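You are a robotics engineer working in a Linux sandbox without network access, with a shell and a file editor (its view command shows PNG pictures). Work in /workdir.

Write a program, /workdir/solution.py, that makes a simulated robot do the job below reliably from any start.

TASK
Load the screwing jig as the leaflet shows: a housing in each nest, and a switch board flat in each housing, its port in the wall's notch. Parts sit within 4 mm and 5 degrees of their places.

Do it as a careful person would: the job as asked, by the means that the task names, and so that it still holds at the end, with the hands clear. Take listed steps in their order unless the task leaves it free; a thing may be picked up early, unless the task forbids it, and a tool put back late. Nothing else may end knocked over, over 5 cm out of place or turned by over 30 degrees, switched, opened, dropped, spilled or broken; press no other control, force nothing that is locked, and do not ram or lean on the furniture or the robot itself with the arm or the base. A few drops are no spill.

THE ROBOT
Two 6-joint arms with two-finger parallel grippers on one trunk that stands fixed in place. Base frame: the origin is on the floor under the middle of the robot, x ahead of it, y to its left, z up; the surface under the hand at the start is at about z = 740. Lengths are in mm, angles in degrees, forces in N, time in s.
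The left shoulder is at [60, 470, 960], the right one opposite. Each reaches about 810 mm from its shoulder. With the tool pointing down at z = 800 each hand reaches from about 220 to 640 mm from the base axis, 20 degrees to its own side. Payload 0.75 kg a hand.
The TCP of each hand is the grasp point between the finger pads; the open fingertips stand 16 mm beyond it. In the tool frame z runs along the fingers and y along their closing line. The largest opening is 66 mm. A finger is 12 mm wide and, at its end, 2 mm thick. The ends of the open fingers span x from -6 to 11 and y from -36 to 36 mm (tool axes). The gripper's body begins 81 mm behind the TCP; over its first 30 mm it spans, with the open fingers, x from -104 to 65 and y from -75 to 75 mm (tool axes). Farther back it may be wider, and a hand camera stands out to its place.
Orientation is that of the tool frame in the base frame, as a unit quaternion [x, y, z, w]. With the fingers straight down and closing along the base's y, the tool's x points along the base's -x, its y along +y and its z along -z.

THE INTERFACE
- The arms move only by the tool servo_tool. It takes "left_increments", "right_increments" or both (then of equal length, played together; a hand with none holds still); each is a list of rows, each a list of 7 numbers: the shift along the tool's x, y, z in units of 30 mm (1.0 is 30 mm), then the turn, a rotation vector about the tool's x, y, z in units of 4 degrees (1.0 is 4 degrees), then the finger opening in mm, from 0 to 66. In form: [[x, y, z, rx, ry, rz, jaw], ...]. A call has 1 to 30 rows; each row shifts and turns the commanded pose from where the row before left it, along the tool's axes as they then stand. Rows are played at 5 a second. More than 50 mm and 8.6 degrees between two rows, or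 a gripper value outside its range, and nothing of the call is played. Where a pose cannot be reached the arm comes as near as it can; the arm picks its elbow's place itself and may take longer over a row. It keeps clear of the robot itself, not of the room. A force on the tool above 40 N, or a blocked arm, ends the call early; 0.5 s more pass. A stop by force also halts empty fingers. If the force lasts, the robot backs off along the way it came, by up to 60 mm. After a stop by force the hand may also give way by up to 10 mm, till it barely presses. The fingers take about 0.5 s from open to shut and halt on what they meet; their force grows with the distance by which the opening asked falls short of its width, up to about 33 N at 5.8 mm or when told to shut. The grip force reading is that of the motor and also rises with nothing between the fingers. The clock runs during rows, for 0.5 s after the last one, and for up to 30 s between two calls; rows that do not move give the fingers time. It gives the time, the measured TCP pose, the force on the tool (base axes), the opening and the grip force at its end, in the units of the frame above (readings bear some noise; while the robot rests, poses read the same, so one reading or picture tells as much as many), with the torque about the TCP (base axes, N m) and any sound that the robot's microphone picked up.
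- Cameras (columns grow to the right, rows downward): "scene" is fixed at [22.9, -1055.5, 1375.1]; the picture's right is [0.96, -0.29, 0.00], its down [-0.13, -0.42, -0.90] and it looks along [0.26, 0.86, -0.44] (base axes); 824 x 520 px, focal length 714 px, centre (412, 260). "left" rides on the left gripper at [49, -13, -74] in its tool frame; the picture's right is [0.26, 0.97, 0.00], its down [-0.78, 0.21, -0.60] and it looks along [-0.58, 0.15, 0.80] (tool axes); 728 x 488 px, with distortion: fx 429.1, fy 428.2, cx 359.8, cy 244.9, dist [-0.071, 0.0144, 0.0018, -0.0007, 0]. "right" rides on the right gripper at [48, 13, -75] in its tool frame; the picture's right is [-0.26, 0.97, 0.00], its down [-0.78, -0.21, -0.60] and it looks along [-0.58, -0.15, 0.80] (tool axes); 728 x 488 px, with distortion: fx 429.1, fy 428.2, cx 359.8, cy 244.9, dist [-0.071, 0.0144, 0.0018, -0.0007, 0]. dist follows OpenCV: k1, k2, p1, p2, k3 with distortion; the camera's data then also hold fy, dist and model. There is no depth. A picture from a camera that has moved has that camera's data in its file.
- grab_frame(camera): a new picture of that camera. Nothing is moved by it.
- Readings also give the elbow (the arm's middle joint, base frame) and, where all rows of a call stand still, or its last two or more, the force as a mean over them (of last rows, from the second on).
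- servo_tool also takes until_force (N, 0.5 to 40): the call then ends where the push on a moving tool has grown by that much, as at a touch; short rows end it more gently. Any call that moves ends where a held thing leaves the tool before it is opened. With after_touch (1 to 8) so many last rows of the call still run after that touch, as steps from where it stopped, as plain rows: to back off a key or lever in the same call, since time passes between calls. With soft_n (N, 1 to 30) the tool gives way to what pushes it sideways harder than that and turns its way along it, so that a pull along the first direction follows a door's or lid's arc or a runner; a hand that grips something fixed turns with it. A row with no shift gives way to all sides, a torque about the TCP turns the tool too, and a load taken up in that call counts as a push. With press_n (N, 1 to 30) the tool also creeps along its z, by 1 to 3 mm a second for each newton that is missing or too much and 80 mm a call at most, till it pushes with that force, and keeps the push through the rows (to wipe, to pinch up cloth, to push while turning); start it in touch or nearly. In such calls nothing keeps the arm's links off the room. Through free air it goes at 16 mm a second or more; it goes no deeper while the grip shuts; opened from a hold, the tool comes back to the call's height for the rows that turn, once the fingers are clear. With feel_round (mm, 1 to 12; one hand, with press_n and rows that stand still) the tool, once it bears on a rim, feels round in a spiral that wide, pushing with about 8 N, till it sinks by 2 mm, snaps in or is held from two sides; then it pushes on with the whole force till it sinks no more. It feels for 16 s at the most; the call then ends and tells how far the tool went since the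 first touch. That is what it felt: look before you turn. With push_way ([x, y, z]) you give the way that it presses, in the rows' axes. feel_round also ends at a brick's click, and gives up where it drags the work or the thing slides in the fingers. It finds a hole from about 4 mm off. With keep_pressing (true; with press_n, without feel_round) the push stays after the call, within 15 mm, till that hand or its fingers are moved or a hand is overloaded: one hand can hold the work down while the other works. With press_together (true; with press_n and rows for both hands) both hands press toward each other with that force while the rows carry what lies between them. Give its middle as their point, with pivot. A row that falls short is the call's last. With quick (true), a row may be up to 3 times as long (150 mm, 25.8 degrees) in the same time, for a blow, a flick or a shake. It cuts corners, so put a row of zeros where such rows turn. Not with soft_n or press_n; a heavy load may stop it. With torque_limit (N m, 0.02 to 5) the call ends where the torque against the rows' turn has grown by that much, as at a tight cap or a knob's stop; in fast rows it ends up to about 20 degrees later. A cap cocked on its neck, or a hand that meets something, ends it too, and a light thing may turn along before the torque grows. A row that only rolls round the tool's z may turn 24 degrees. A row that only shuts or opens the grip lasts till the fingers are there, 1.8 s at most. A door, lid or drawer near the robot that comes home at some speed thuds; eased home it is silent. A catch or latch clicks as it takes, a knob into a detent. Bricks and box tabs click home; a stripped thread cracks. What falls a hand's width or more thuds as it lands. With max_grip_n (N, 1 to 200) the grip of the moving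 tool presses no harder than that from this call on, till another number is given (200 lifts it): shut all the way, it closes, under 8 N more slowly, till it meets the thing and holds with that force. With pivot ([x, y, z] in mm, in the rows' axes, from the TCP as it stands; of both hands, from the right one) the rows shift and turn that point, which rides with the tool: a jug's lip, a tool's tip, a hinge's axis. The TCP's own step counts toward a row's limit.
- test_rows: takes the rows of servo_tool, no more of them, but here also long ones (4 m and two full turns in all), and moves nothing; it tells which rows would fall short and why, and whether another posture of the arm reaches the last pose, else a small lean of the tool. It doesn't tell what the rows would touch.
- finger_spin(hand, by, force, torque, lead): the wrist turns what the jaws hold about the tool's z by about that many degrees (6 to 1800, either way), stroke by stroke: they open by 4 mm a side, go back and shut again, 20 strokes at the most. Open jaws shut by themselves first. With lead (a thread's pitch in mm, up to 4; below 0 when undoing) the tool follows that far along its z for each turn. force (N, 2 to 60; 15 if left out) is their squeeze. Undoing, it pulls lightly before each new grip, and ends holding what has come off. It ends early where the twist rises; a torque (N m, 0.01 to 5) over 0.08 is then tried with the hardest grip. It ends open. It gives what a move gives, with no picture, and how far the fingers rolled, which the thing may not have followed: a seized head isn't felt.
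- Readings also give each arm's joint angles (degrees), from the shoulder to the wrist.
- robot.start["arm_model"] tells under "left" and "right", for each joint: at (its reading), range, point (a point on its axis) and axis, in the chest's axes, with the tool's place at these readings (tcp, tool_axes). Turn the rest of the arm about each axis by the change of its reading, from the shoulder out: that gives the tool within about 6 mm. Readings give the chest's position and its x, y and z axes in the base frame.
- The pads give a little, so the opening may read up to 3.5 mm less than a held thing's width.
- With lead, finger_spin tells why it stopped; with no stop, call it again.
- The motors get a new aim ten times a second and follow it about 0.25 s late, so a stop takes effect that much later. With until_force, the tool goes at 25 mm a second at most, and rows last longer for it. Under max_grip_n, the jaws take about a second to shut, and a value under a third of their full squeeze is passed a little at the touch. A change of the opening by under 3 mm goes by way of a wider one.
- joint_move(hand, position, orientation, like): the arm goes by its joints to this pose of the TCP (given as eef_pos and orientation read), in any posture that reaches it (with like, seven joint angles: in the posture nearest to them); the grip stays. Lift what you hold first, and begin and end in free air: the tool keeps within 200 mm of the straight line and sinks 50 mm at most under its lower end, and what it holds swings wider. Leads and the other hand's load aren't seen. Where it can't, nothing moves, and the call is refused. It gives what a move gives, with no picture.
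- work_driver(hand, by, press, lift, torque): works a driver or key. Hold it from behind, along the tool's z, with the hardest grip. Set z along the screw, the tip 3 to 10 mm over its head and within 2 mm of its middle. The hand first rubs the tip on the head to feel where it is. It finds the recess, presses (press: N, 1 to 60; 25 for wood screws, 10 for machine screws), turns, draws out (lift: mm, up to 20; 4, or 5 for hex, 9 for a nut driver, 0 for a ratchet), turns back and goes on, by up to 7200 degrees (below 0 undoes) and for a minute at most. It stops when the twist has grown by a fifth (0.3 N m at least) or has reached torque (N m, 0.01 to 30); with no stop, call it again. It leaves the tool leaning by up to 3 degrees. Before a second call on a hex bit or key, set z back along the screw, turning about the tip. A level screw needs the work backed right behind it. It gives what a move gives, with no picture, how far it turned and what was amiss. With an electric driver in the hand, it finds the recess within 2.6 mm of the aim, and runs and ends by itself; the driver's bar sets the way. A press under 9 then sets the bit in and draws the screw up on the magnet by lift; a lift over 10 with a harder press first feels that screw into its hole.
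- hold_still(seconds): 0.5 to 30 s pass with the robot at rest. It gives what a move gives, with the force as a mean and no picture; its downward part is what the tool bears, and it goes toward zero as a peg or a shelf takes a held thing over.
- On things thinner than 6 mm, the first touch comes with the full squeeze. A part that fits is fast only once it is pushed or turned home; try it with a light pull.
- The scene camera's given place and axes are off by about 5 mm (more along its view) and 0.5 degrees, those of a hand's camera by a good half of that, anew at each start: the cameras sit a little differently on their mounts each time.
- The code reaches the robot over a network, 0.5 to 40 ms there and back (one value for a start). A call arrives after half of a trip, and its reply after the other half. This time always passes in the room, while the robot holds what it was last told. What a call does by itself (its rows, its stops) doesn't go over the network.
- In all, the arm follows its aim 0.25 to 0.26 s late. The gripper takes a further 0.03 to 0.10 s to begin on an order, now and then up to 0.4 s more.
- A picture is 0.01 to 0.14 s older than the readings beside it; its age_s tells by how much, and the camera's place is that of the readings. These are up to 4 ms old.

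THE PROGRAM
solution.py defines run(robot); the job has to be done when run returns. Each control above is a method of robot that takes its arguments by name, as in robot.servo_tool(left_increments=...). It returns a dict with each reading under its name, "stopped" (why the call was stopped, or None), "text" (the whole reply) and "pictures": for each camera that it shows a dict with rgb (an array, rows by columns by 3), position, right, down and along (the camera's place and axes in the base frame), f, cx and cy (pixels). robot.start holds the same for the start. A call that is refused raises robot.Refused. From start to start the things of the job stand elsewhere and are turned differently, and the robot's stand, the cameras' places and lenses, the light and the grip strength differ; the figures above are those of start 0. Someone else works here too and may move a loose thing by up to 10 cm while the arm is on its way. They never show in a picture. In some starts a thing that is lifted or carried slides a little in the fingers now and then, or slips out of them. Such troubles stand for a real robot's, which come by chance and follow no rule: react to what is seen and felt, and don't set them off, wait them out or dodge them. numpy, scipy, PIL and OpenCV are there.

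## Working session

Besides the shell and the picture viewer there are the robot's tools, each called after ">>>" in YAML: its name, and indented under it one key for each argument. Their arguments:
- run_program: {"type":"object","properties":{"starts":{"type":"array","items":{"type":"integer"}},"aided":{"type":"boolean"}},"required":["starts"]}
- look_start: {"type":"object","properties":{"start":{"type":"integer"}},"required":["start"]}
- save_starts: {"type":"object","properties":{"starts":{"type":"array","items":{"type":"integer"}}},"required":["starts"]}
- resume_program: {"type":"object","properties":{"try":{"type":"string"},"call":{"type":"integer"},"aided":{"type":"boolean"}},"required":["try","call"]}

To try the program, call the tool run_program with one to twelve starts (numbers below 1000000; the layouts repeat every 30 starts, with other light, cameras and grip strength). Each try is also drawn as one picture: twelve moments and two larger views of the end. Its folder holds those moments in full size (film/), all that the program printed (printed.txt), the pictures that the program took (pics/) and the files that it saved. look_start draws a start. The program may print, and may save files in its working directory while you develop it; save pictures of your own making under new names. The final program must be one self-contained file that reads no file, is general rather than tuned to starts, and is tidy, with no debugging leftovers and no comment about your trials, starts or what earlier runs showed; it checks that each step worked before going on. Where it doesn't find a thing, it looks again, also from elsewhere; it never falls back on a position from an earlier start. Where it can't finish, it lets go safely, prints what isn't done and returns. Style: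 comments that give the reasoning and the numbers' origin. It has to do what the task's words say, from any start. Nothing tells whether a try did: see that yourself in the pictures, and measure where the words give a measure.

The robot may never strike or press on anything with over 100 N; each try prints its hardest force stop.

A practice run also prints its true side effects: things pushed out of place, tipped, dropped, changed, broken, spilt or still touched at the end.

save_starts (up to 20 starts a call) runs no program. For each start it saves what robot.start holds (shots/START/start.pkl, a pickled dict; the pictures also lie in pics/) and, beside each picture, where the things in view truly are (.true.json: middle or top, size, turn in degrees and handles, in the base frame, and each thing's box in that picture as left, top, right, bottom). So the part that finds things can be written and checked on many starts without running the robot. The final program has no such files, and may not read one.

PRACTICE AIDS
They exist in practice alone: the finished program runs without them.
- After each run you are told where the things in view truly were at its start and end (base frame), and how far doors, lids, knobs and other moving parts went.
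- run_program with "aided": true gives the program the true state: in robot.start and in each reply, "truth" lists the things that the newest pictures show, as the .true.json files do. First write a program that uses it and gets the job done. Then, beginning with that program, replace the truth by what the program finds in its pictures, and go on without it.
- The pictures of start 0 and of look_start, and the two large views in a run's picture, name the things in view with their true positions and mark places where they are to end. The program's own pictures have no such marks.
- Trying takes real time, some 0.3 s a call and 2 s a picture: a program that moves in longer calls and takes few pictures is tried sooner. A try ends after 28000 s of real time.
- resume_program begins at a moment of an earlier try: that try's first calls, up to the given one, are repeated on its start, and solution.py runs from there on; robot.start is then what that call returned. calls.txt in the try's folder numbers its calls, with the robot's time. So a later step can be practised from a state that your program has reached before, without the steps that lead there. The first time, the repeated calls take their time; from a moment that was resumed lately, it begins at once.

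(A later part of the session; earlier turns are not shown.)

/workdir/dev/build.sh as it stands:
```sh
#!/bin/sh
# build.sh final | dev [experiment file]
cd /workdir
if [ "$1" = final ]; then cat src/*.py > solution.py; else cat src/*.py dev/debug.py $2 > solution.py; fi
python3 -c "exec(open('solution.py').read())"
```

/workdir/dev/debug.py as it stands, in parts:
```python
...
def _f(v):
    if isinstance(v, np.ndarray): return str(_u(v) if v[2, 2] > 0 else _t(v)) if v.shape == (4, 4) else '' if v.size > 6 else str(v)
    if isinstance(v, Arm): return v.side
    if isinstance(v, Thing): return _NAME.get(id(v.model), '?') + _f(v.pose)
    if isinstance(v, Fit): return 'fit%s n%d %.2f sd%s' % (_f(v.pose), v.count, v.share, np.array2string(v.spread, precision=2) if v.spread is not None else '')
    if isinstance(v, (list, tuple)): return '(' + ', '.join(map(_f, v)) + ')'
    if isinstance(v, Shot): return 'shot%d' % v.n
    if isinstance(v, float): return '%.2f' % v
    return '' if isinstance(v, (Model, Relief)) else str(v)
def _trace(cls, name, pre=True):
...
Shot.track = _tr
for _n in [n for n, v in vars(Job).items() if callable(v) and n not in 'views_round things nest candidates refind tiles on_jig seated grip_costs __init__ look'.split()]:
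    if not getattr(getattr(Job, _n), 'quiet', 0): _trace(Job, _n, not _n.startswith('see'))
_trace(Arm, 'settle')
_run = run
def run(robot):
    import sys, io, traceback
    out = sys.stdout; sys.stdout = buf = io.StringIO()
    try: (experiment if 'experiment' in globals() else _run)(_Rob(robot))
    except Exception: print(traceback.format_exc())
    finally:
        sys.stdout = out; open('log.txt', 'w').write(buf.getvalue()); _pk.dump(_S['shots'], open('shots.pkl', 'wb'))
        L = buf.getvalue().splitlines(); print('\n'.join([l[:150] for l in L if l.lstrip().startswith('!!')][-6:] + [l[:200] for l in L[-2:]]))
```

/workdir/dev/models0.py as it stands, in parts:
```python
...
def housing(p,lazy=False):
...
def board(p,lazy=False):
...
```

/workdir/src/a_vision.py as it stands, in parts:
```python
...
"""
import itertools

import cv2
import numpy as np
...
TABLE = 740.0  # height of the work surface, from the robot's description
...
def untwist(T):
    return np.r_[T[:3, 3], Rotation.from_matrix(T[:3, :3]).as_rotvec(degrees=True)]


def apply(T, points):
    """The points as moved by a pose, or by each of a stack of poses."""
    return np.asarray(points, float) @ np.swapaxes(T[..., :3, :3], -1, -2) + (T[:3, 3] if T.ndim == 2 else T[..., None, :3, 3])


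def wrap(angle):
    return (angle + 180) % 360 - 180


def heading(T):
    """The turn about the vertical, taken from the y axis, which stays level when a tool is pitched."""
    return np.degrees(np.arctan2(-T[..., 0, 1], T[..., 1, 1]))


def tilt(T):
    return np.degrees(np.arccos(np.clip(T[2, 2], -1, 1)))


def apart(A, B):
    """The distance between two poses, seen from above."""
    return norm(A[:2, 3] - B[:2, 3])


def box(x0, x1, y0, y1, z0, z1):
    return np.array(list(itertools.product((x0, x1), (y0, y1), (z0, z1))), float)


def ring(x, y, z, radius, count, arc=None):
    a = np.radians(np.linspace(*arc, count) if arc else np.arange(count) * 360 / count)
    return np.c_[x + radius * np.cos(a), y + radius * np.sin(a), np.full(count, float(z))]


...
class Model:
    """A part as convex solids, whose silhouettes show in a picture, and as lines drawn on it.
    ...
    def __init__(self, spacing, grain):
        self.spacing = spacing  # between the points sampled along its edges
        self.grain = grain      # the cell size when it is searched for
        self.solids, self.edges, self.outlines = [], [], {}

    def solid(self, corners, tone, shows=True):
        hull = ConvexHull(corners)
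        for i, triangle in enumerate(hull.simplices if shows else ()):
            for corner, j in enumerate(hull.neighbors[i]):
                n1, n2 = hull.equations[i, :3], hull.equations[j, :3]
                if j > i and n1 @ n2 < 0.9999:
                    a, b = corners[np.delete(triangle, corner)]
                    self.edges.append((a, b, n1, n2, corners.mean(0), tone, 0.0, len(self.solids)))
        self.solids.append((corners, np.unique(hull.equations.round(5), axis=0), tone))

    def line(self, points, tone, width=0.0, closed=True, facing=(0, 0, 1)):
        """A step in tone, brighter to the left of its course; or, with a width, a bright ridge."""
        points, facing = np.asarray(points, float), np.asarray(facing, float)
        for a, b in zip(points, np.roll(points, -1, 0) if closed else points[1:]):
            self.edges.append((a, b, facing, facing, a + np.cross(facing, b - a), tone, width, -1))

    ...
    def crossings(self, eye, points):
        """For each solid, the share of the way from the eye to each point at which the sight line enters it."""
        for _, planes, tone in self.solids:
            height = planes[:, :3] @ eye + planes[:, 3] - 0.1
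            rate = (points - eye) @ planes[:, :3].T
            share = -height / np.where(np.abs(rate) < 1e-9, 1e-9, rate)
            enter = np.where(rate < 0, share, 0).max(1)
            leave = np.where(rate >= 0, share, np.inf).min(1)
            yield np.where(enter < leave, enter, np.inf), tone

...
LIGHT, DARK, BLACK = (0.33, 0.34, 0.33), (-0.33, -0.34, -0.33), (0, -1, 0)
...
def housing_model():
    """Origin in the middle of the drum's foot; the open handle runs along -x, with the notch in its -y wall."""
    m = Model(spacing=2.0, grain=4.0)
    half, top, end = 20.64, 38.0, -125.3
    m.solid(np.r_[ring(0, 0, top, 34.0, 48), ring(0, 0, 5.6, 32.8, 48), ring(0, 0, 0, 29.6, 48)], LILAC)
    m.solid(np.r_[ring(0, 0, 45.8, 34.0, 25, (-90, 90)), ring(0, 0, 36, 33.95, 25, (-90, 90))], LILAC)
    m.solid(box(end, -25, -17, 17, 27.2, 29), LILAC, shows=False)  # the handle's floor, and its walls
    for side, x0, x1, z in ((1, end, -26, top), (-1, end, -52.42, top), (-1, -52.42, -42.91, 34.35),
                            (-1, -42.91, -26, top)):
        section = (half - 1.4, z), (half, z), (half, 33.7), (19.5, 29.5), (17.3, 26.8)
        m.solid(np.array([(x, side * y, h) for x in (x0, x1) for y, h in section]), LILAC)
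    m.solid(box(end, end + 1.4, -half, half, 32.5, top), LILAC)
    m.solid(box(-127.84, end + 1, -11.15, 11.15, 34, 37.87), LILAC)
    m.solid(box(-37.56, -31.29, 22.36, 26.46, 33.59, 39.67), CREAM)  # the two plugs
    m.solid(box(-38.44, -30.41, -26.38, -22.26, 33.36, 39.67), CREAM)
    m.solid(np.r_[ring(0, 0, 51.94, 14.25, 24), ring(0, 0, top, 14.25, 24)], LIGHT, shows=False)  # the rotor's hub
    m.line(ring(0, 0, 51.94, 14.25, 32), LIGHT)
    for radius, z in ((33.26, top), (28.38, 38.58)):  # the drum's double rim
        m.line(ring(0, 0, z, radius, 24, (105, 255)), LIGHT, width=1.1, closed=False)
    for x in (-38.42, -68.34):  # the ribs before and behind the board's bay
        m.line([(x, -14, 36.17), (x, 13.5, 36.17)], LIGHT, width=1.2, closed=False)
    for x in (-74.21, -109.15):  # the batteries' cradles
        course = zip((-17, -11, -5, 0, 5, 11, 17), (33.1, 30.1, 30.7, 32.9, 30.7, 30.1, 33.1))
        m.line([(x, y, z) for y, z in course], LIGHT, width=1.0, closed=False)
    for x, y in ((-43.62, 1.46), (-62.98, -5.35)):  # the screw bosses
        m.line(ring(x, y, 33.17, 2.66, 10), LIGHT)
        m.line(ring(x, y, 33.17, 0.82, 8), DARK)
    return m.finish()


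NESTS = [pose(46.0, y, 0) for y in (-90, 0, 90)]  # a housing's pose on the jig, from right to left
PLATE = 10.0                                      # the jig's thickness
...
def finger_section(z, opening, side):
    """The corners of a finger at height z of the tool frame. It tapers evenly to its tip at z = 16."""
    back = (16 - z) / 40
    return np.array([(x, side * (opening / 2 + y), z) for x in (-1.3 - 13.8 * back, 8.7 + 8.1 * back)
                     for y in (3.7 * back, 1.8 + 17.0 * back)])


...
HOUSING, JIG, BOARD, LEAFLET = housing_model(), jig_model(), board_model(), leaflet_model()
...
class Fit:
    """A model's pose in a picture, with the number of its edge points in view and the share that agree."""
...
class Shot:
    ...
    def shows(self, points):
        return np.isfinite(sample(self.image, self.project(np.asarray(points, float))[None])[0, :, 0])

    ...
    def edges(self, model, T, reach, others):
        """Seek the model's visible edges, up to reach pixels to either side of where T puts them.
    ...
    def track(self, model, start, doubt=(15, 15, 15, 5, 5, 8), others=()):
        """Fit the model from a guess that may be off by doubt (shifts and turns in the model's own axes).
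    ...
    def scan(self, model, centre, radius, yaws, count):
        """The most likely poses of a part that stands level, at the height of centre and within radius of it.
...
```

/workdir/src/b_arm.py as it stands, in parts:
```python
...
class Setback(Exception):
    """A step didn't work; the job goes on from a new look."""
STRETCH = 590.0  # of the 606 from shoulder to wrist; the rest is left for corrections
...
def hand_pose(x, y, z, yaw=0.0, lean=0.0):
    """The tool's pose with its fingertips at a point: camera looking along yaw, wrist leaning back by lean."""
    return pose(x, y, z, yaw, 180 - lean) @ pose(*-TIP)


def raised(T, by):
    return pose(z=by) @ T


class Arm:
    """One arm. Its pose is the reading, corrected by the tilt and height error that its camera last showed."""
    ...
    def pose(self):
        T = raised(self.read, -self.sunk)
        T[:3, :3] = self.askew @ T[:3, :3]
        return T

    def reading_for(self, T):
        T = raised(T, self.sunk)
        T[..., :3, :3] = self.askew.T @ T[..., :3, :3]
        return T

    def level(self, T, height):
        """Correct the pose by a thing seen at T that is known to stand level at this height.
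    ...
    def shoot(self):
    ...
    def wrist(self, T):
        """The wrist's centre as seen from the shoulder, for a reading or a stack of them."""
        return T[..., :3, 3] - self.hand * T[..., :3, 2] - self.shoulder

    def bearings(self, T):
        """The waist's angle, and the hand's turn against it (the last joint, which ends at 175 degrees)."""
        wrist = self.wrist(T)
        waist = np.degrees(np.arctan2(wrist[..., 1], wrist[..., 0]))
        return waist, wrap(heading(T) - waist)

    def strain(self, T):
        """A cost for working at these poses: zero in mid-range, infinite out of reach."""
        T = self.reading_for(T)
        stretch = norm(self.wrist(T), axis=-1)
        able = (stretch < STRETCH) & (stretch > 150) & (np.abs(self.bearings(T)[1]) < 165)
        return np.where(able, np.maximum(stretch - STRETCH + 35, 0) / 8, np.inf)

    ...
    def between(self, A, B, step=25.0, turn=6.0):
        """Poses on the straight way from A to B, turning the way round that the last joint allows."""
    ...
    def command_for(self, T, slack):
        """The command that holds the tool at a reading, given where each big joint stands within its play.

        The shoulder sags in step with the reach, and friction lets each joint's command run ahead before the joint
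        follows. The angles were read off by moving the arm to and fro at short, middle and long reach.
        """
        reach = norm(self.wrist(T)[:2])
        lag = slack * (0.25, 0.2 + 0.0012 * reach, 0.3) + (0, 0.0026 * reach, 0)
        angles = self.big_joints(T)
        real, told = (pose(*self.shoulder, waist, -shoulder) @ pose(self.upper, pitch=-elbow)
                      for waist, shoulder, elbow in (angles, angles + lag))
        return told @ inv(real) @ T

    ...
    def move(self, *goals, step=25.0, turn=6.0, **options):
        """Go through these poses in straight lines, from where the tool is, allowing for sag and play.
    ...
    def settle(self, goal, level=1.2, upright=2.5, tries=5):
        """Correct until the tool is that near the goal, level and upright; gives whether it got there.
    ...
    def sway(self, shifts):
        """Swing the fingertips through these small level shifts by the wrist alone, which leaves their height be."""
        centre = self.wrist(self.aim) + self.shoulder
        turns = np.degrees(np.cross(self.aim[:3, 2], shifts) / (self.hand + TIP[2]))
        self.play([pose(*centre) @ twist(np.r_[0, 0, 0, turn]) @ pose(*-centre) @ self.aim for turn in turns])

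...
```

```bash
cd /workdir && sed -i 's/0.2 + 0.0012 \* reach/0.2 + 0.0011 * reach/' src/b_arm.py && python3 - <<'EOF'
s=open('src/a_vision.py').read()
s=s.replace('''        self.solids, self.edges, self.outlines = [], [], {}
''','''        self.solids, self.bulks, self.edges, self.outlines = [], [], [], {}

    def bulk(self, corners):
        """Room that the hands have to keep out of, though it may be seen through."""
        self.bulks.append((corners, np.unique(ConvexHull(corners).equations.round(5), axis=0)))
''')
s=s.replace('''        self.solids.append((corners, np.unique(hull.equations.round(5), axis=0), tone))
''','''        self.bulk(corners)
        self.solids.append((self.bulks[-1][1], tone))
''')
s=s.replace("for _, planes, tone in self.solids:","for planes, tone in self.solids:")
s=s.replace('''    m.line(ring(0, 0, 51.94, 14.25, 32), LIGHT)
''','''    m.line(ring(0, 0, 51.94, 14.25, 32), LIGHT)
    m.bulk(np.r_[ring(0, 0, 50, 28, 12), ring(0, 0, top, 28, 12)])  # its blades
''')
s=s.replace('''    return np.asarray(points, float) @ np.swapaxes(T[..., :3, :3], -1, -2) + (T[:3, 3] if T.ndim == 2 else T[..., None, :3, 3])
''','''    shift = T[:3, 3] if T.ndim == 2 else T[..., None, :3, 3]
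    return np.asarray(points, float) @ np.swapaxes(T[..., :3, :3], -1, -2) + shift
''')
s=s.replace("import itertools\n","import itertools\nfrom dataclasses import dataclass\n")
open('src/a_vision.py','w').write(s)
EOF
cat > src/c_job.py <<'EOF'


# --------------------------------------------------------------------------------------------------- obstacles

STAND = Model(spacing=100.0, grain=10.0)  # the bench that the arms are mounted on, as it shows in the pictures
STAND.bulk(box(0, 195, -780, 780, 0, 92))


class Thing:
    def __init__(self, model, T):
        self.model, self.pose = model, T


class Relief:
    """The height of the bench and of the things on it, in cells of 4 mm, with each thing widened by a margin."""

    CELL, CORNER = 4.0, np.array([0.0, -800.0])

    def __init__(self, things, margin):
        heights = np.full((250, 400), TABLE, np.float32)
        for thing in [Thing(STAND, pose(z=TABLE)), *things]:
            for corners, planes in thing.model.bulks:
                corners, planes = apply(thing.pose, corners), planes @ inv(thing.pose)
                mask = np.zeros(heights.shape, np.uint8)
                cv2.fillConvexPoly(mask, cv2.convexHull(self.cells(corners)[:, ::-1].astype(np.int32)), 1)
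                cells = np.nonzero(mask)
                roof = planes[planes[:, 2] > 0.3]
                top = (-(np.transpose(cells) * self.CELL + self.CORNER) @ roof[:, :2].T - roof[:, 3]) / roof[:, 2]
                heights[cells] = np.maximum(heights[cells], top.min(1, initial=corners[:, 2].max()))
        size = 2 * round(margin / self.CELL) + 1
        self.heights = cv2.dilate(heights, cv2.getStructuringElement(cv2.MORPH_ELLIPSE, (size, size)))

    def cells(self, points):
        return np.clip(np.round((points[..., :2] - self.CORNER) / self.CELL), 0, (249, 399)).astype(int)

    def headroom(self, T, points):
        """How far the points stay above everything, for a pose or for each of a stack of poses."""
        points = apply(T, points)
        cells = self.cells(points)
        return (points[..., 2] - self.heights[cells[..., 0], cells[..., 1]]).min(-1)


def hand_points(opening, spare=0):
    """Points under the gripper: the fingers but for so much of their ends, the body as described, the camera."""
    fingers = [finger_section(z, opening, side) for z in (16, 6, -4, -20, -40, -60) for side in (-1, 1)
               if z <= 16 - spare]
    body = [(x, y, -81) for x in np.linspace(-104, 65, 9) for y in np.linspace(-75, 75, 8)]
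    return np.vstack([*fingers, body, box(35, 70, -30, 30, -62, -62)])


# ------------------------------------------------------------------------------------------------------- parts

@dataclass(eq=False)
class Kind:
    """What differs between the handling of housings and of boards."""
    name: str
    model: Model
    seat: np.ndarray       # its place, from a nest
    underside: np.ndarray  # points that have to stay clear when it is carried
    heights: tuple         # above the bench, at which it is searched for
    spacing: float         # the least distance between two of them
    width: float           # where it is gripped
    opening: float         # of the fingers that come down on it
    hovers: tuple          # the heights from which the hand looks on its way down
    grips: np.ndarray      # the tool's poses on the part
    costs: np.ndarray      # how much each of them is to be avoided


def housing_kind():
    """Gripped across the handle, behind the notch, with the fingertips as low as the handle's underside.

    A lean about the closing line adds reach. The camera looks toward the drum or, turned about, away from it.
    """
    choices = list(itertools.product((-65, -56, -78), (0, 180), (0, 10, 20, 30, -10, -20)))
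    underside = np.vstack([ring(0, 0, 0, 33, 16), ring(0, 0, 0, 18, 8), ring(0, 0, 30, 39, 4),
                           [(x, y, 26) for x in np.linspace(-128, -40, 9) for y in (-20, 0, 20)]])
    return Kind("housing", HOUSING, pose(), underside, heights=(3,), spacing=55, width=41.3, opening=60,
                hovers=(80, 25), grips=np.array([hand_pose(x, 0, 26, yaw, lean) for x, yaw, lean in choices]),
                costs=np.array([abs(x + 65) / 4 + yaw / 60 + abs(lean) / 10 for x, yaw, lean in choices]))


def board_kind():
    """Gripped by the wide socket, as the bay leaves no room for fingers at the board's edges.

    The camera looks on from the port's side, and so sees both the board and the bay. The fingertips stay 1.3 mm
    above the board. Fingers that come down a little askew turn the board into line as they shut.
    """
    choices = list(itertools.product((0, 12, -12), (0, 6, 12, 18, 26, -8, -16)))
    grips = [hand_pose(-5.9, 11.5, 1.3 + 5 * abs(np.sin(np.radians(lean))), 90 + yaw, lean) for yaw, lean in choices]
    return Kind("board", BOARD, pose(-53.36, -1.0, 33.9), box(-14, 14, -19, 16, -4, -4), heights=(10, 45),
                spacing=27, width=9.5, opening=16, hovers=(50, 12), grips=np.array(grips),
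                costs=np.array([abs(yaw) + abs(lean) / 8 for yaw, lean in choices]))


HOUSINGS, BOARDS = housing_kind(), board_kind()


def wiggle():
    """Level shifts, in a part's axes, that sweep it over its place: to and fro along x, half as often along y.

    The wrist's friction swallows about 4 mm of the 7, so the part itself moves by about 3 mm to each side.
    """
    row = np.arange(1, 31)
    swell = 7 * np.minimum(1, np.minimum(row / 7.5, (30 - row) / 10))
    return np.c_[swell * np.sin(2 * np.pi * row / 7), 0.6 * swell * np.sin(2 * np.pi * row / 15), 0 * row]


# --------------------------------------------------------------------------------------------------------- job

class Job:
    def __init__(self, robot):
        self.left, self.right = Arm(robot, "left"), Arm(robot, "right")
        self.jig = self.leaflet = None
        self.loose = {HOUSINGS: [], BOARDS: []}          # the parts that aren't in their places
        self.placed = {HOUSINGS: set(), BOARDS: set()}   # the nests in which one was seen to sit properly
        self.picked_at = None                            # the tool's pose where it took what it holds

    def place(self, kind, k):
        return self.jig.pose @ NESTS[k] @ kind.seat

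    def housings(self):
        return self.loose[HOUSINGS] + [Thing(HOUSING, self.place(HOUSINGS, k)) for k in self.placed[HOUSINGS]]

    def relief(self, margin, but=None):
        things = self.jig, self.leaflet, *self.housings(), *self.loose[BOARDS]
        return Relief([thing for thing in things if thing and thing is not but], margin)

    def all_found(self, kind):
        return len(self.loose[kind]) + len(self.placed[kind]) >= len(NESTS)

    # --- looking

    def candidates(self, shot, model, centre, radius, yaws, count=2, others=()):
        """The well-fitting poses of a part near centre, best first. False fits agree by half at the most."""
        fits = [shot.track(model, T, others=others) for T in shot.scan(model, centre, radius, yaws, count)]
        good = [f for f in fits if f.share > 0.6 and f.count > 90 and tilt(f.pose) < 40
                and abs(f.pose[2, 3] - centre[2]) < 35]
        return sorted(good, key=lambda f: -f.share)

    def refind(self, shot, model, T, radius, others=()):
        """The fit of a thing that should be within radius of T, or None."""
        fits = [shot.track(model, T, others=others)]
        if fits[0].share < 0.72:
            fits += self.candidates(shot, model, T[:3, 3], radius, heading(T) + np.arange(-8, 9, 4), 2, others)
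        return max((f for f in fits if f.share > 0.6 and f.count > 90), key=lambda f: f.share, default=None)

    def tiles(self, shot, height, near=(490, 0), radius=(300, 700)):
        """The centres of the squares of 200 mm, within radius of near, that the picture shows something of."""
        ticks = [middle + 200 * np.arange(n) - 100 * (n - 1)
                 for middle, n in zip(near, np.ceil(np.broadcast_to(radius, 2) / 100))]
        for x, y in itertools.product(*ticks):
            centre = np.array([x, y, TABLE + height])
            if shot.shows(centre + box(-70, 70, -70, 70, 0, 0)).any() or shot.shows([centre]).any():
                if norm(centre - shot.camera[:3, 3]) < 650:  # farther off, the edges merge
                    yield centre

    def level_by(self, arm, shot, T, height):
        """Level the arm and its picture by a thing seen at T; gives the thing's pose as corrected."""
        change = arm.level(T, height)
        shot.camera = change @ shot.camera
        return change @ T

    def see_jig(self, arm, shot):
        """Find the jig, or find it again, and level the arm by it."""
        others = [(HOUSING, housing.pose) for housing in self.housings()]
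        if self.jig:
            fit = self.refind(shot, JIG, self.jig.pose, 40, others)
        else:
            # One nest further on, two thirds of the jig still fit; so the best fit is taken, and only a good one.
            fits = [f for centre in self.tiles(shot, PLATE)
                    for f in self.candidates(shot, JIG, centre, 110, np.arange(-180, 180, 4), 2, others)]
            fit = max((f for f in fits if f.share > 0.72 and f.count > 500), key=lambda f: f.share, default=None)
        if fit is None or fit.spread[3:].max() > 0.5 or tilt(fit.pose) > 12:
            return False
        self.jig = Thing(JIG, self.level_by(arm, shot, fit.pose, TABLE + PLATE))
        return True

    def see_nested(self, arm, shot, k, others=()):
        """From close above a housing in its nest little of the jig shows, so the housing stands in for it."""
        fit = self.refind(shot, HOUSING, self.place(HOUSINGS, k), 30, others)
        if fit is None or fit.spread[3:].max() > 0.7 or tilt(fit.pose) > 8:
            return False
        self.jig.pose = self.level_by(arm, shot, fit.pose, TABLE + PLATE) @ inv(NESTS[k])
        return True

    def see_leaflet(self, shot):
        fits = [f for centre in self.tiles(shot, 0)
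                for f in self.candidates(shot, LEAFLET, centre, 110, np.arange(-60, 61, 4), 1) if tilt(f.pose) < 15]
        if fits:
            self.leaflet = Thing(LEAFLET, max(fits, key=lambda f: f.share).pose)

    def note_parts(self, kind, poses):
        """Bring the list of loose parts up to date with the poses that a picture shows; gives those parts."""
        seen, taken = [], [self.place(kind, k) for k in self.placed[kind]]
        for T in poses:
            if all(norm((T - other)[:3, 3]) > kind.spacing for other in taken):
                unseen = [part for part in self.loose[kind] if part not in seen]
                part = min(unseen, key=lambda part: apart(part.pose, T), default=None)
                if part is None or apart(part.pose, T) > kind.spacing:
                    part = Thing(kind.model, T)
                    self.loose[kind].append(part)
                part.pose = T
                seen.append(part)
                taken.append(T)
        return seen

    def look(self, arm, kind, *area):
        """Take a picture and find the jig and the parts of a kind in it; gives it, with the loose parts it shows."""
        shot = arm.shoot()
        levelled = self.see_jig(arm, shot)
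        others = [(HOUSING, housing.pose) for housing in self.housings() if kind is BOARDS and levelled]
        fits = [f for height in kind.heights for centre in self.tiles(shot, height, *area)
                for f in self.candidates(shot, kind.model, centre, 110, np.arange(0, 360, 6), 5, others)]
        fits += [f for f in (shot.track(kind.model, part.pose) for part in self.loose[kind]) if f.share > 0.7]
        # A drum alone fits at any turn, so enough of the handle has to show.
        fits = [f for f in fits if f.count > 140 and (kind is BOARDS or f.spread[5] < 0.5)]
        poses = [f.pose for f in sorted(fits, key=lambda f: -f.share * f.count ** 0.5)]
        if kind is HOUSINGS and poses and not levelled and tilt(poses[0]) < 8 and not self.on_jig(poses[0]):
            change = self.level_by(arm, shot, poses[0], TABLE) @ inv(poses[0])
            poses = [change @ T for T in poses]
        return shot, self.note_parts(kind, poses)

    def on_jig(self, T):
        return self.jig and (np.abs((inv(self.jig.pose) @ T)[:2, 3]) < (125, 170)).all()

    def see_held(self, arm, shot, part, held):
        """Measure anew how a part sits in the hand, as it may have slid or turned between the fingers."""
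        size, best = part.model.grain, Fit(arm.pose @ held)
        slides = sorted(itertools.product((0, -1, 1), (0, 1, -1), (0, -1, 1, -2, 2, -3, 3)), key=norm)
        for along, down, turn in slides:
            slide = pose(2 * size * along, 0, 10 + 1.5 * size * down, pitch=12 * turn / size ** 0.5) @ pose(z=-10)
            fit = shot.track(part.model, arm.pose @ slide @ held, doubt=(6, 6, 6, 8, 8, 4))
            if fit.count > 90 and fit.share > best.share:
                best = fit
            if best.share > 0.78:
                break
        part.pose = best.pose
        if best.share < 0.55:
            raise Setback("the part can't be made out in the hand")
        return inv(arm.pose) @ best.pose

    def check(self, kind, k, shot):
        """Note whether the part sits in its place, from a picture in which its place has just been measured.

        A housing has 1.5 mm of play in its nest and a board 1 mm in its bay. One that has come to rest on a post,
        a rib or the wall is at least 3 mm higher at that end.
        """
        self.placed[kind].discard(k)
        place = self.place(kind, k)
        fit = self.refind(shot, kind.model, place, 5 * kind.model.grain)
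        if fit is None:
            return
        off = inv(place) @ fit.pose
        rise = np.abs((apply(off, kind.underside) - kind.underside)[:, 2]).max()
        if rise < (3 if kind is HOUSINGS else 1.5) and norm(off[:2, 3]) < 3 and abs(heading(off)) < 3.5:
            self.placed[kind].add(k)
            self.loose[kind] = [p for p in self.loose[kind] if norm((p.pose - place)[:3, 3]) > kind.spacing]
        else:
            self.note_parts(kind, [fit.pose])

    # --- searching

    def survey(self, kind):
        """Look the bench over from 270 mm up, above the leaflet's top, until everything is found."""
        views = [(self.right, 260, -130, 10), (self.left, 260, 180, 0), (self.right, 370, -60, 10),
                 (self.left, 390, 220, 0), (self.right, 240, -10, 25), (self.left, 240, 330, 0),
                 (self.right, 300, -280, 0), (self.left, 470, 300, 0), (self.right, 430, -200, 0),
                 (self.left, 300, 90, -30), (self.right, 300, -200, 80), (self.left, 300, 350, -80),
                 (self.right, 300, -520, 80), (self.right, 300, -250, -80)]
        for arm, x, y, yaw in views:
            if kind is BOARDS and arm is self.left:
                continue
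            self.park(self.other(arm), near=(x, y))
            arm.jaw = 66
            arm.move(raised(arm.pose, max(0, TABLE + 200 - arm.pose[2, 3])), hand_pose(x, y, TABLE + 270, yaw))
            shot, _ = self.look(arm, kind)
            if not self.leaflet:
                self.see_leaflet(shot)
            if self.jig and self.leaflet and self.all_found(kind):
                return

    def seek(self, arm, kind, where):
        """Look round a spot from all sides for the parts that are missing, and then over the whole bench."""
        facing = np.degrees(np.arctan2(*(where - arm.shoulder[:2])[::-1])) / 2
        arm.jaw = 66
        for back, aside, yaw in ((70, 0, 0), (80, 0, 80), (80, 0, -80), (150, 0, 0), (0, 70, 0), (0, -70, 0),
                                 (80, 0, 150), (80, 0, -150)):
            x, y, z = apply(pose(*where, TABLE, facing + yaw), (-back, aside, 180))
            view = self.clear_of_things(arm, hand_pose(max(x, 230), y, z, facing + yaw))
            if abs(arm.bearings(view)[1]) < 165:
                self.travel(arm, view)
                self.look(arm, kind, where, 200)
                if self.all_found(kind):
                    return
        self.survey(kind)

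    # --- getting about

    def other(self, arm):
        return self.left if arm is self.right else self.right

    def park(self, arm, near=None):
        """Take an arm to its own side, unless it is well away from where the other is needed."""
        rest = hand_pose(300, arm.shoulder[1] * 0.9, TABLE + 230)
        if apart(arm.pose, rest) > 50 and (near is None or norm(arm.pose[:2, 3] - near) < 330):
            arm.move(raised(arm.pose, max(0, TABLE + 130 - arm.pose[2, 3])))
            self.travel(arm, rest, margin=35)

    def clear_of_things(self, arm, T, margin=20, room=12):
        return raised(T, max(0, room - self.relief(margin).headroom(T, hand_points(arm.jaw))))

    def travel(self, arm, goal, load=None, underside=None, margin=20.0):
        """Go to a pose over whatever is in the way, but no higher than need be: what slips shouldn't fall far.

        The straight way is weighed against detours over the open middle of the bench, with the turn made on either
        leg. The hand climbs to each obstacle at 45 degrees and stays up between obstacles.
        """
        start, room = arm.pose, 11 if load else 20
        points = hand_points(max(arm.jaw, arm.opening))
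        if load:
            points = np.r_[points, apply(inv(start) @ load.pose, underside)]
        relief = self.relief(margin, but=load)
        routes = [[start, goal]]
        for share, x, turned in itertools.product((0, 0.5, 1), (300, 360, 420), (start, goal)):
            via = turned.copy()
            via[:3, 3] = start[:3, 3] + share * (goal - start)[:3, 3]
            via[0, 3] = x
            if np.isfinite(arm.strain(via)):
                routes.append([start, via, goal])
        options = []
        for route in routes:
            way = np.vstack([[start], *(arm.between(a, b, 10, 4) for a, b in zip(route, route[1:]))])
            gone = np.r_[0, np.cumsum(norm(np.diff(way[:, :2, 3], axis=0), axis=1))]
            need = way[:, 2, 3] + room - relief.headroom(way, points)
            need[[0, -1]] = np.maximum(need[[0, -1]], way[[0, -1], 2, 3])
            need = (need - np.abs(gone - gone[:, None])).max(1)
            way[:, 2, 3] = np.minimum(np.maximum.accumulate(need), np.maximum.accumulate(need[::-1])[::-1])
            options.append((gone[-1] + 5 * way[:, 2, 3].max(), way))
        way = min(options, key=lambda option: option[0])[1]
        if not load:
            way = np.r_[way[:-1:2], way[-1:]]
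        arm.move(*way, goal, step=15 if load else 28, turn=8.2)

    def let_go(self, arm):
        """Leave the hand open and clear of the bench. What it still holds is first put back where it was taken."""
        if arm.jaw == 0 and arm.opening > 3:
            try:
                if apart(arm.pose, self.picked_at) > 15:
                    top = max(arm.pose[2, 3] + 15, self.picked_at[2, 3] + 15, TABLE + 125)
                    arm.move(*(raised(T, top - T[2, 3]) for T in (arm.pose, self.picked_at)), step=15)
                arm.move(raised(self.picked_at, 20), step=10)
                arm.move(self.picked_at, step=4, until_force=15)
            except Setback:
                pass
        if arm.jaw == 0:
            arm.grip(min(66, arm.opening + 8))
        arm.move(raised(arm.pose, max(0, TABLE + 125 - arm.pose[2, 3])), step=15)

    # --- planning

    def grip_costs(self, arm, kind, relief, T):
        """The cost of each grip on a part that stands at T (or at each of a stack of poses)."""
        tools = T[..., None, :, :] @ kind.grips
        clear = relief.headroom(tools, hand_points(kind.opening, spare=0 if kind is HOUSINGS else 20)) > 1
        return np.where(clear, kind.costs + np.maximum(arm.strain(tools), arm.strain(raised(tools, 30))), np.inf)

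    def plan(self, kind, part, k):
        """Which arm takes the part with which grip and, unless it goes to its place, where it is set down.

        Only the right arm reaches all nests. A housing that it can't bring there is first set down within its reach.
        """
        relief, tools = self.relief(4, but=part), self.place(kind, k) @ kind.grips
        at_place = np.where(np.abs(heading(tools @ inv(kind.grips[0])) - heading(self.jig.pose)) < 90,
                            self.right.strain(raised(tools, 15)), np.inf)
        direct = self.grip_costs(self.right, kind, relief, part.pose) + at_place
        if np.isfinite(direct).any():
            return self.right, kind.grips[direct.argmin()], None
        if kind is BOARDS:
            raise Setback("no grip reaches the board")
        spots = np.array([pose(x, y, TABLE, yaw) for x in range(250, 471, 20) for y in range(-100, 221, 16)
                          for yaw in range(0, 360, 20)])
        wide = self.relief(16, but=part)
        spots = spots[wide.headroom(spots, kind.underside) > -0.5]
        onward = (self.grip_costs(self.right, kind, wide, spots) + at_place).min(1)
        spots, onward = spots[np.isfinite(onward)], onward[np.isfinite(onward)]
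        roomy = self.relief(32, but=part).headroom(spots, kind.underside) > -0.5
        onward += (np.abs(wrap(heading(spots) - heading(part.pose))) / 60 + 2 * ~roomy
                   + norm(spots[:, :2, 3] - part.pose[:2, 3], axis=1) / 100)
        options = []
        for arm in (self.left, self.right):
            cost = self.grip_costs(arm, kind, relief, part.pose) + self.grip_costs(arm, kind, wide, spots)
            cost += onward[:, None]
            if np.isfinite(cost).any():
                spot, grip = np.unravel_index(cost.argmin(), cost.shape)
                options.append((cost.min(), (arm, kind.grips[grip], spots[spot])))
        if not options:
            raise Setback("no grip reaches the housing")
        return min(options, key=lambda option: option[0])[1]

    # --- the steps with one part

    def see_place(self, arm, kind, k, shot):
        return self.see_jig(arm, shot) if kind is HOUSINGS else self.see_nested(arm, shot, k)

    def sight_place(self, arm, kind, k, grip):
        """The empty hand first goes where it will have to be: a part in the hand hides much of its place."""
        for hover in (70, 20) if kind is HOUSINGS else (45,):
            view = raised(self.place(kind, k) @ grip, hover)
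            if hover > 20:
                self.travel(arm, self.clear_of_things(arm, view))
            else:
                arm.move(self.clear_of_things(arm, view, margin=4, room=6), step=15)
            shot = arm.shoot()
            if not self.see_place(arm, kind, k, shot) and hover > 20:
                self.overview(k)
                raise Setback("its place wasn't where it had been seen")
        return self.place(kind, k)

    def sight_spot(self, arm, part, grip, spot):
        """Make sure, from right above it, that the spot for setting a housing down is free."""
        self.travel(arm, self.clear_of_things(arm, raised(spot @ grip, 110)))
        self.look(arm, HOUSINGS, spot[:2, 3], 200)
        relief = self.relief(8, but=part)
        if relief.headroom(spot, HOUSINGS.underside) < -0.5 or relief.headroom(spot @ grip, hand_points(60)) < 1:
            raise Setback("the spot for setting it down isn't free")
        return spot

    def pick(self, arm, kind, part, grip):
        """Come down on the part in three looks and grip it; gives the part's pose in the hand."""
        high, low = kind.hovers
        self.travel(arm, self.clear_of_things(arm, raised(part.pose @ grip, high)))
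        expected = part.pose
        if part not in self.look(arm, kind, expected[:2, 3], 100)[1]:
            self.loose[kind].remove(part)
            if not self.all_found(kind):
                self.seek(arm, kind, expected[:2, 3])
            raise Setback("it isn't where it was")
        index = np.abs(kind.grips - grip).sum((1, 2)).argmin()
        if np.isinf(self.grip_costs(arm, kind, self.relief(0, but=part), part.pose)[index]):
            raise Setback("it lies so that another grip is needed")
        if norm(untwist(inv(expected) @ part.pose)[[0, 1, 5]]) > 12:
            self.travel(arm, raised(part.pose @ grip, high / 2 + low / 2), margin=4)
        room = (kind.opening - kind.width) / 2
        for hover in (low, 0, 0, 0):
            arm.settle(raised(part.pose @ grip, hover), level=room / 3, upright=2.5 if hover else room / 4)
            fit = self.refind(arm.shoot(), kind.model, part.pose, 4 * kind.model.grain)
            if fit is None:
                raise Setback("it was moved while the hand came down")
            part.pose = fit.pose
            off = np.abs((inv(part.pose @ grip) @ arm.pose)[:3, 3])
            if not hover and (off < (room * 0.7, room * 0.6, room * 0.4)).all():
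                break
            if arm.borne > 11:
                raise Setback("the fingers didn't get down beside it")
        self.picked_at, held = arm.pose, inv(arm.pose) @ part.pose
        arm.grip(0)
        if not kind.width - 4 < arm.opening < kind.width + 2.5:  # the pads give by up to 3.5 mm
            raise Setback("the fingers didn't shut on it properly")
        arm.move(raised(arm.pose, 10), step=5)
        return self.see_held(arm, arm.shoot(), part, held)

    def carry(self, arm, kind, part, held, goal):
        """Bring a held part to a pose, and measure there how it now sits in the hand."""
        part.pose = arm.pose @ held
        try:
            self.travel(arm, goal @ inv(held), part, kind.underside, margin=16)
        finally:
            part.pose = arm.pose @ held
        return self.see_held(arm, arm.shoot(), part, held)

    def tool_for(self, arm, part, held, goal):
        """The tool's pose that puts the held part at goal, if the hand can still take it after the part slid."""
        tool = goal @ inv(held)
        headroom = self.relief(0, but=part).headroom(tool, hand_points(arm.opening, spare=30))
        if headroom < 0 or norm(arm.wrist(arm.reading_for(tool))) > STRETCH + 8:
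            raise Setback("it has slid too far in the fingers")
        return tool

    def set_housing(self, arm, housing, held, goal):
        """Lower the housing from just above the nest's posts; their chamfers take it in from 4 mm off."""
        for _ in range(3):
            arm.settle(self.tool_for(arm, housing, held, raised(goal, 16)))
            held = self.see_held(arm, arm.shoot(), housing, held)
            if apart(housing.pose, goal) < 2 and tilt(housing.pose) < 2.5:
                break
        tool = self.tool_for(arm, housing, held, raised(goal, -2))
        arm.move(tool, step=4)
        if arm.pose[2, 3] - tool[2, 3] > 4 and self.on_jig(goal):
            arm.sway(wiggle() @ goal[:3, :3].T)
        housing.pose = arm.pose @ held
        arm.grip(HOUSINGS.opening)
        arm.move(raised(arm.pose, 20), raised(arm.pose, 70), step=15)

    def set_board(self, arm, board, held, k):
        """Land the board over the bay and work it in under a light push.

        The bay leaves half a millimetre to each side, which is less than the arm's smallest jerk. Once the gripped
        end is down between the ribs, these guide the port into its notch, even if that end is still tipped up.
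        """
        def measure():
            nonlocal held
            shot = arm.shoot()
            held = self.see_held(arm, shot, board, held)
            self.see_nested(arm, shot, k, [(BOARD, board.pose)])
            board.pose = arm.pose @ held
            return inv(self.place(BOARDS, k)) @ board.pose

        def tool(height):
            return self.tool_for(arm, board, held, raised(self.place(BOARDS, k), height))

        measure()
        for _ in range(4):
            for _ in range(3):
                arm.settle(tool(7.5), level=0.9, upright=1.5)  # the port still clears the wall, which is 4 mm high
                if norm(measure()[:2, 3]) < 1.3:
                    break
            arm.move(tool(-0.8), step=2)
            arm.sway(wiggle() @ self.jig.pose[:3, :3].T)
            off = measure()
            if apply(off, [(-13, 14, 0), (13, 14, 0)])[:, 2].max() < 1.5 and off[1, 3] > -1.8:
                break
            arm.move(raised(arm.pose, 9), step=3)
        else:
            raise Setback("it doesn't go into the bay")
        arm.grip(14)  # no wider, as the rear rib is close behind the finger
        arm.move(raised(arm.pose, 16), step=3)

    def shift(self, kind, k):
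        """Bring one part to its place in nest k, or at least a step nearer."""
        if not self.loose[kind]:
            self.seek(self.right, kind, apply(self.jig.pose, (0, 0 if kind is HOUSINGS else -200, 0))[:2])
        if not self.loose[kind]:
            raise Setback("none is to be found")
        # What lies on or over the jig goes first, as it may be in the way.
        part = min(self.loose[kind], key=lambda part: apart(part.pose, self.jig.pose))
        arm, grip, spot = self.plan(kind, part, k)
        self.park(self.other(arm))
        arm.jaw = kind.opening
        goal = self.sight_place(arm, kind, k, grip) if spot is None else self.sight_spot(arm, part, grip, spot)
        sighted = arm.askew, arm.sunk, self.jig.pose
        held = self.pick(arm, kind, part, grip)
        arm.askew, arm.sunk, self.jig.pose = sighted  # the arm's errors change from place to place
        held = self.carry(arm, kind, part, held, raised(goal, 24 if kind is HOUSINGS else 20))
        if kind is HOUSINGS:
            self.set_housing(arm, part, held, goal)
        else:
            self.set_board(arm, part, held, k)
        if spot is None:
            shot = arm.shoot()
            if self.see_place(arm, kind, k, shot):
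                self.check(kind, k, shot)
            else:
                self.overview(k)

    def overview(self, k):
        """Check a nest from above: the jig, the housing in it and the board in that."""
        arm = self.right
        arm.jaw = 66
        for hover, yaw in ((60, 0), (110, 0), (80, 60)):
            views = [self.place(HOUSINGS, k) @ hand_pose(-70, 0, 26 + hover, yaw, lean) for lean in (0, 10, 20)]
            self.travel(arm, self.clear_of_things(arm, min(views, key=arm.strain)))
            shot = arm.shoot()
            if self.see_jig(arm, shot):
                self.check(HOUSINGS, k, shot)
                if k not in self.placed[HOUSINGS]:
                    self.placed[BOARDS].discard(k)
                elif self.see_nested(arm, shot, k):
                    self.check(BOARDS, k, shot)
                return

    # --- the whole

    def load(self, kind, k):
        for _ in range(10):
            if k in self.placed[kind]:
                return
            try:
                self.shift(kind, k)
            except Setback as setback:
                print(f"Nest {k + 1}, {kind.name}: {setback}.")
                for arm in (self.left, self.right):
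                    self.let_go(arm)

    def work(self):
        self.survey(HOUSINGS)
        if not self.jig:
            raise Setback("the jig is not to be found")
        nests = range(len(NESTS))
        for _ in range(3):
            for k in nests:
                self.load(HOUSINGS, k)
            for k in sorted(self.placed[HOUSINGS]):
                self.load(BOARDS, k)
            for k in reversed(nests):
                self.overview(k)
            if len(self.placed[BOARDS]) == len(NESTS):
                return


def run(robot):
    job = Job(robot)
    try:
        job.work()
    except (Setback, robot.Refused) as trouble:
        print(f"Stopping: {trouble}.")
    for arm in (job.left, job.right):
        job.let_go(arm)
        job.park(arm)
    missing = [f"{kind.name} in nest {k + 1}" for kind in (HOUSINGS, BOARDS) for k in range(len(NESTS))
               if k not in job.placed[kind]]
    print("Not done (nests counted from the right): " + ", ".join(missing) if missing else "The jig is loaded.")
EOF
python3 - <<'EOF'
s=open('/workdir/dev/debug.py').read()
s=s.replace("'views_round things nest candidates refind tiles on_jig seated grip_costs __init__ look'","'place housings relief all_found candidates refind tiles on_jig grip_costs __init__ level_by other clear_of_things tool_for see_place park let_go note_parts'")
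s=s.replace("    if isinstance(v, Arm): return v.side\n","    if isinstance(v, Arm): return v.side\n    if isinstance(v, Kind): return v.name\n")
s=s.replace("_trace(Arm, 'settle')\n","""_check = Job.check
def _c_(self, kind, k, shot):
    P = self.place(kind, k); f = self.refind(shot, kind.model, P, 5 * kind.model.grain); _check(self, kind, k, shot)
    print('CHECK', kind.name, k, k in self.placed[kind], f and (np.array2string(untwist(inv(P) @ f.pose)), round(float(f.share), 2)))
Job.check = _c_
""")
s=s.replace("for l in L[-2:]]","for l in L[-1:]]")
open('/workdir/dev/debug.py','w').write(s)
EOF
dev/build.sh dev
```

```text
(no output)
```

>>> run_program:
  starts: [5]
  aided: true

```text
start 5: the program ran to its end; ended at 346 s after 197 calls; force stops 0; side effects: none; picture: runs/019_start5/film.png
truly, at the start (base frame, mm): open fan housing middle [423.0, -111.0, 765.0], turned -81.0 degrees; switch board middle [253.0, -429.0, 755.0], turned -90.0 degrees; open fan housing middle [412.0, 13.0, 765.0], turned -82.0 degrees; switch board middle [315.0, -429.0, 755.0], turned -90.0 degrees; open fan housing middle [424.0, 140.0, 765.0], turned -97.0 degrees; switch board middle [377.0, -429.0, 755.0], turned -90.0 degrees; middle spare rotor middle [460.0, 20.0, 780.0], turned to -0.0 degrees (shut 0.0, open 360.0); left spare rotor middle [473.0, 134.0, 780.0], turned to -0.0 degrees (shut 0.0, open 360.0); right spare rotor middle [470.0, -103.0, 780.0], turned to 0.0 degrees (shut 0.0, open 360.0); leaflet middle [634.0, -290.0, 873.0], turned -90.0 degrees
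truly, at the end (base frame, mm): open fan housing middle [324.0, -313.0, 775.0], turned -90.0 degrees; switch board middle [317.0, -130.0, 782.0], turned -90.0 degrees; open fan housing middle [324.0, -221.0, 775.0], turned -90.0 degrees; switch board middle [317.0, -316.0, 782.0], turned -90.0 degrees; open fan housing middle [323.0, -128.0, 775.0], turned -90.0 degrees; switch board middle [317.0, -223.0, 782.0], turned -90.0 degrees; right spare rotor middle [373.0, -313.0, 790.0], turned to -0.1 degrees (shut 0.0, open 360.0); middle spare rotor middle [372.0, -221.0, 790.0], turned to 0.2 degrees (shut 0.0, open 360.0); left spare rotor middle [372.0, -128.0, 790.0], turned to 0.6 degrees (shut 0.0, open 360.0); handle cover middle [325.0, -695.0, 749.0], turned -87.0 degrees; leaflet middle [634.0, -290.0, 873.0], turned -90.0 degrees; round guard middle [468.0, -680.0, 754.0], turned -90.0 degrees
truly, parts that move: middle spare rotor turns from 0 (shut) to 360 (open) degrees: -0 at the start, -0 to 0.3 on the way, 0.2 at the end; left spare rotor turns from 0 (shut) to 360 (open) degrees: -0 at the start, -0 to 0.8 on the way, 0.6 at the end; right spare rotor turns from 0 (shut) to 360 (open) degrees: 0 at the start, -0.1 to 0.3 on the way, -0.1 at the end
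   !! pick it was moved while the hand came down
  !! shift it was moved while the hand came down
   !! pick it isn't where it was
  !! shift it isn't where it was
The jig is loaded.
```

```bash
cd /workdir; grep 'CHECK\|!!\|> shift\|> seek' runs/019*/log.txt | cut -c1-150; ls runs/019_start5/s*.png | wc -l
```

```text
  > shift housing 0
CHECK housing 0 True ('[-0.4  0.7 -1.5 -0.1 -0.5  0.3]', 0.87)
  > shift housing 1
CHECK housing 1 True ('[-0.5 -0.6 -1.4 -0.2 -0.5 -0.2]', 0.86)
  > shift housing 2
   !! pick it was moved while the hand came down
  !! shift it was moved while the hand came down
  > shift housing 2
   !! pick it isn't where it was
  !! shift it isn't where it was
  > shift housing 2
  > shift housing 2
CHECK housing 2 True ('[-0.4 -0.8 -1.4 -0.2 -0.5 -0.6]', 0.87)
  > shift board 0
CHECK board 0 True ('[-0.2  0.2 -0.6 -0.5  0.1 -0.1]', 0.93)
  > shift board 1
CHECK board 1 True ('[ 0.3  0.5 -0.4 -0.7  0.2 -0.3]', 0.91)
  > shift board 2
CHECK board 2 True ('[ 0.5  0.4 -0.4 -0.6  0.   0. ]', 0.91)
CHECK housing 2 True ('[-2.   0.2 -1.4 -0.2 -0.4 -0.2]', 0.81)
CHECK board 2 True ('[ 0.9 -0.1 -0.5  0.3  0.5  0.1]', 0.94)
CHECK housing 1 True ('[-1.5 -0.8 -1.3 -0.2 -0.5 -0.2]', 0.81)
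CHECK board 1 True ('[ 0.9 -0.1 -1.   0.3  0.5 -0.1]', 0.94)
CHECK housing 0 True ('[-1.  -1.1 -1.5 -0.1 -0.7 -0.3]', 0.85)
CHECK board 0 True ('[ 0.  -0.4 -0.4  0.2  0.7  0. ]', 0.88)
76
```

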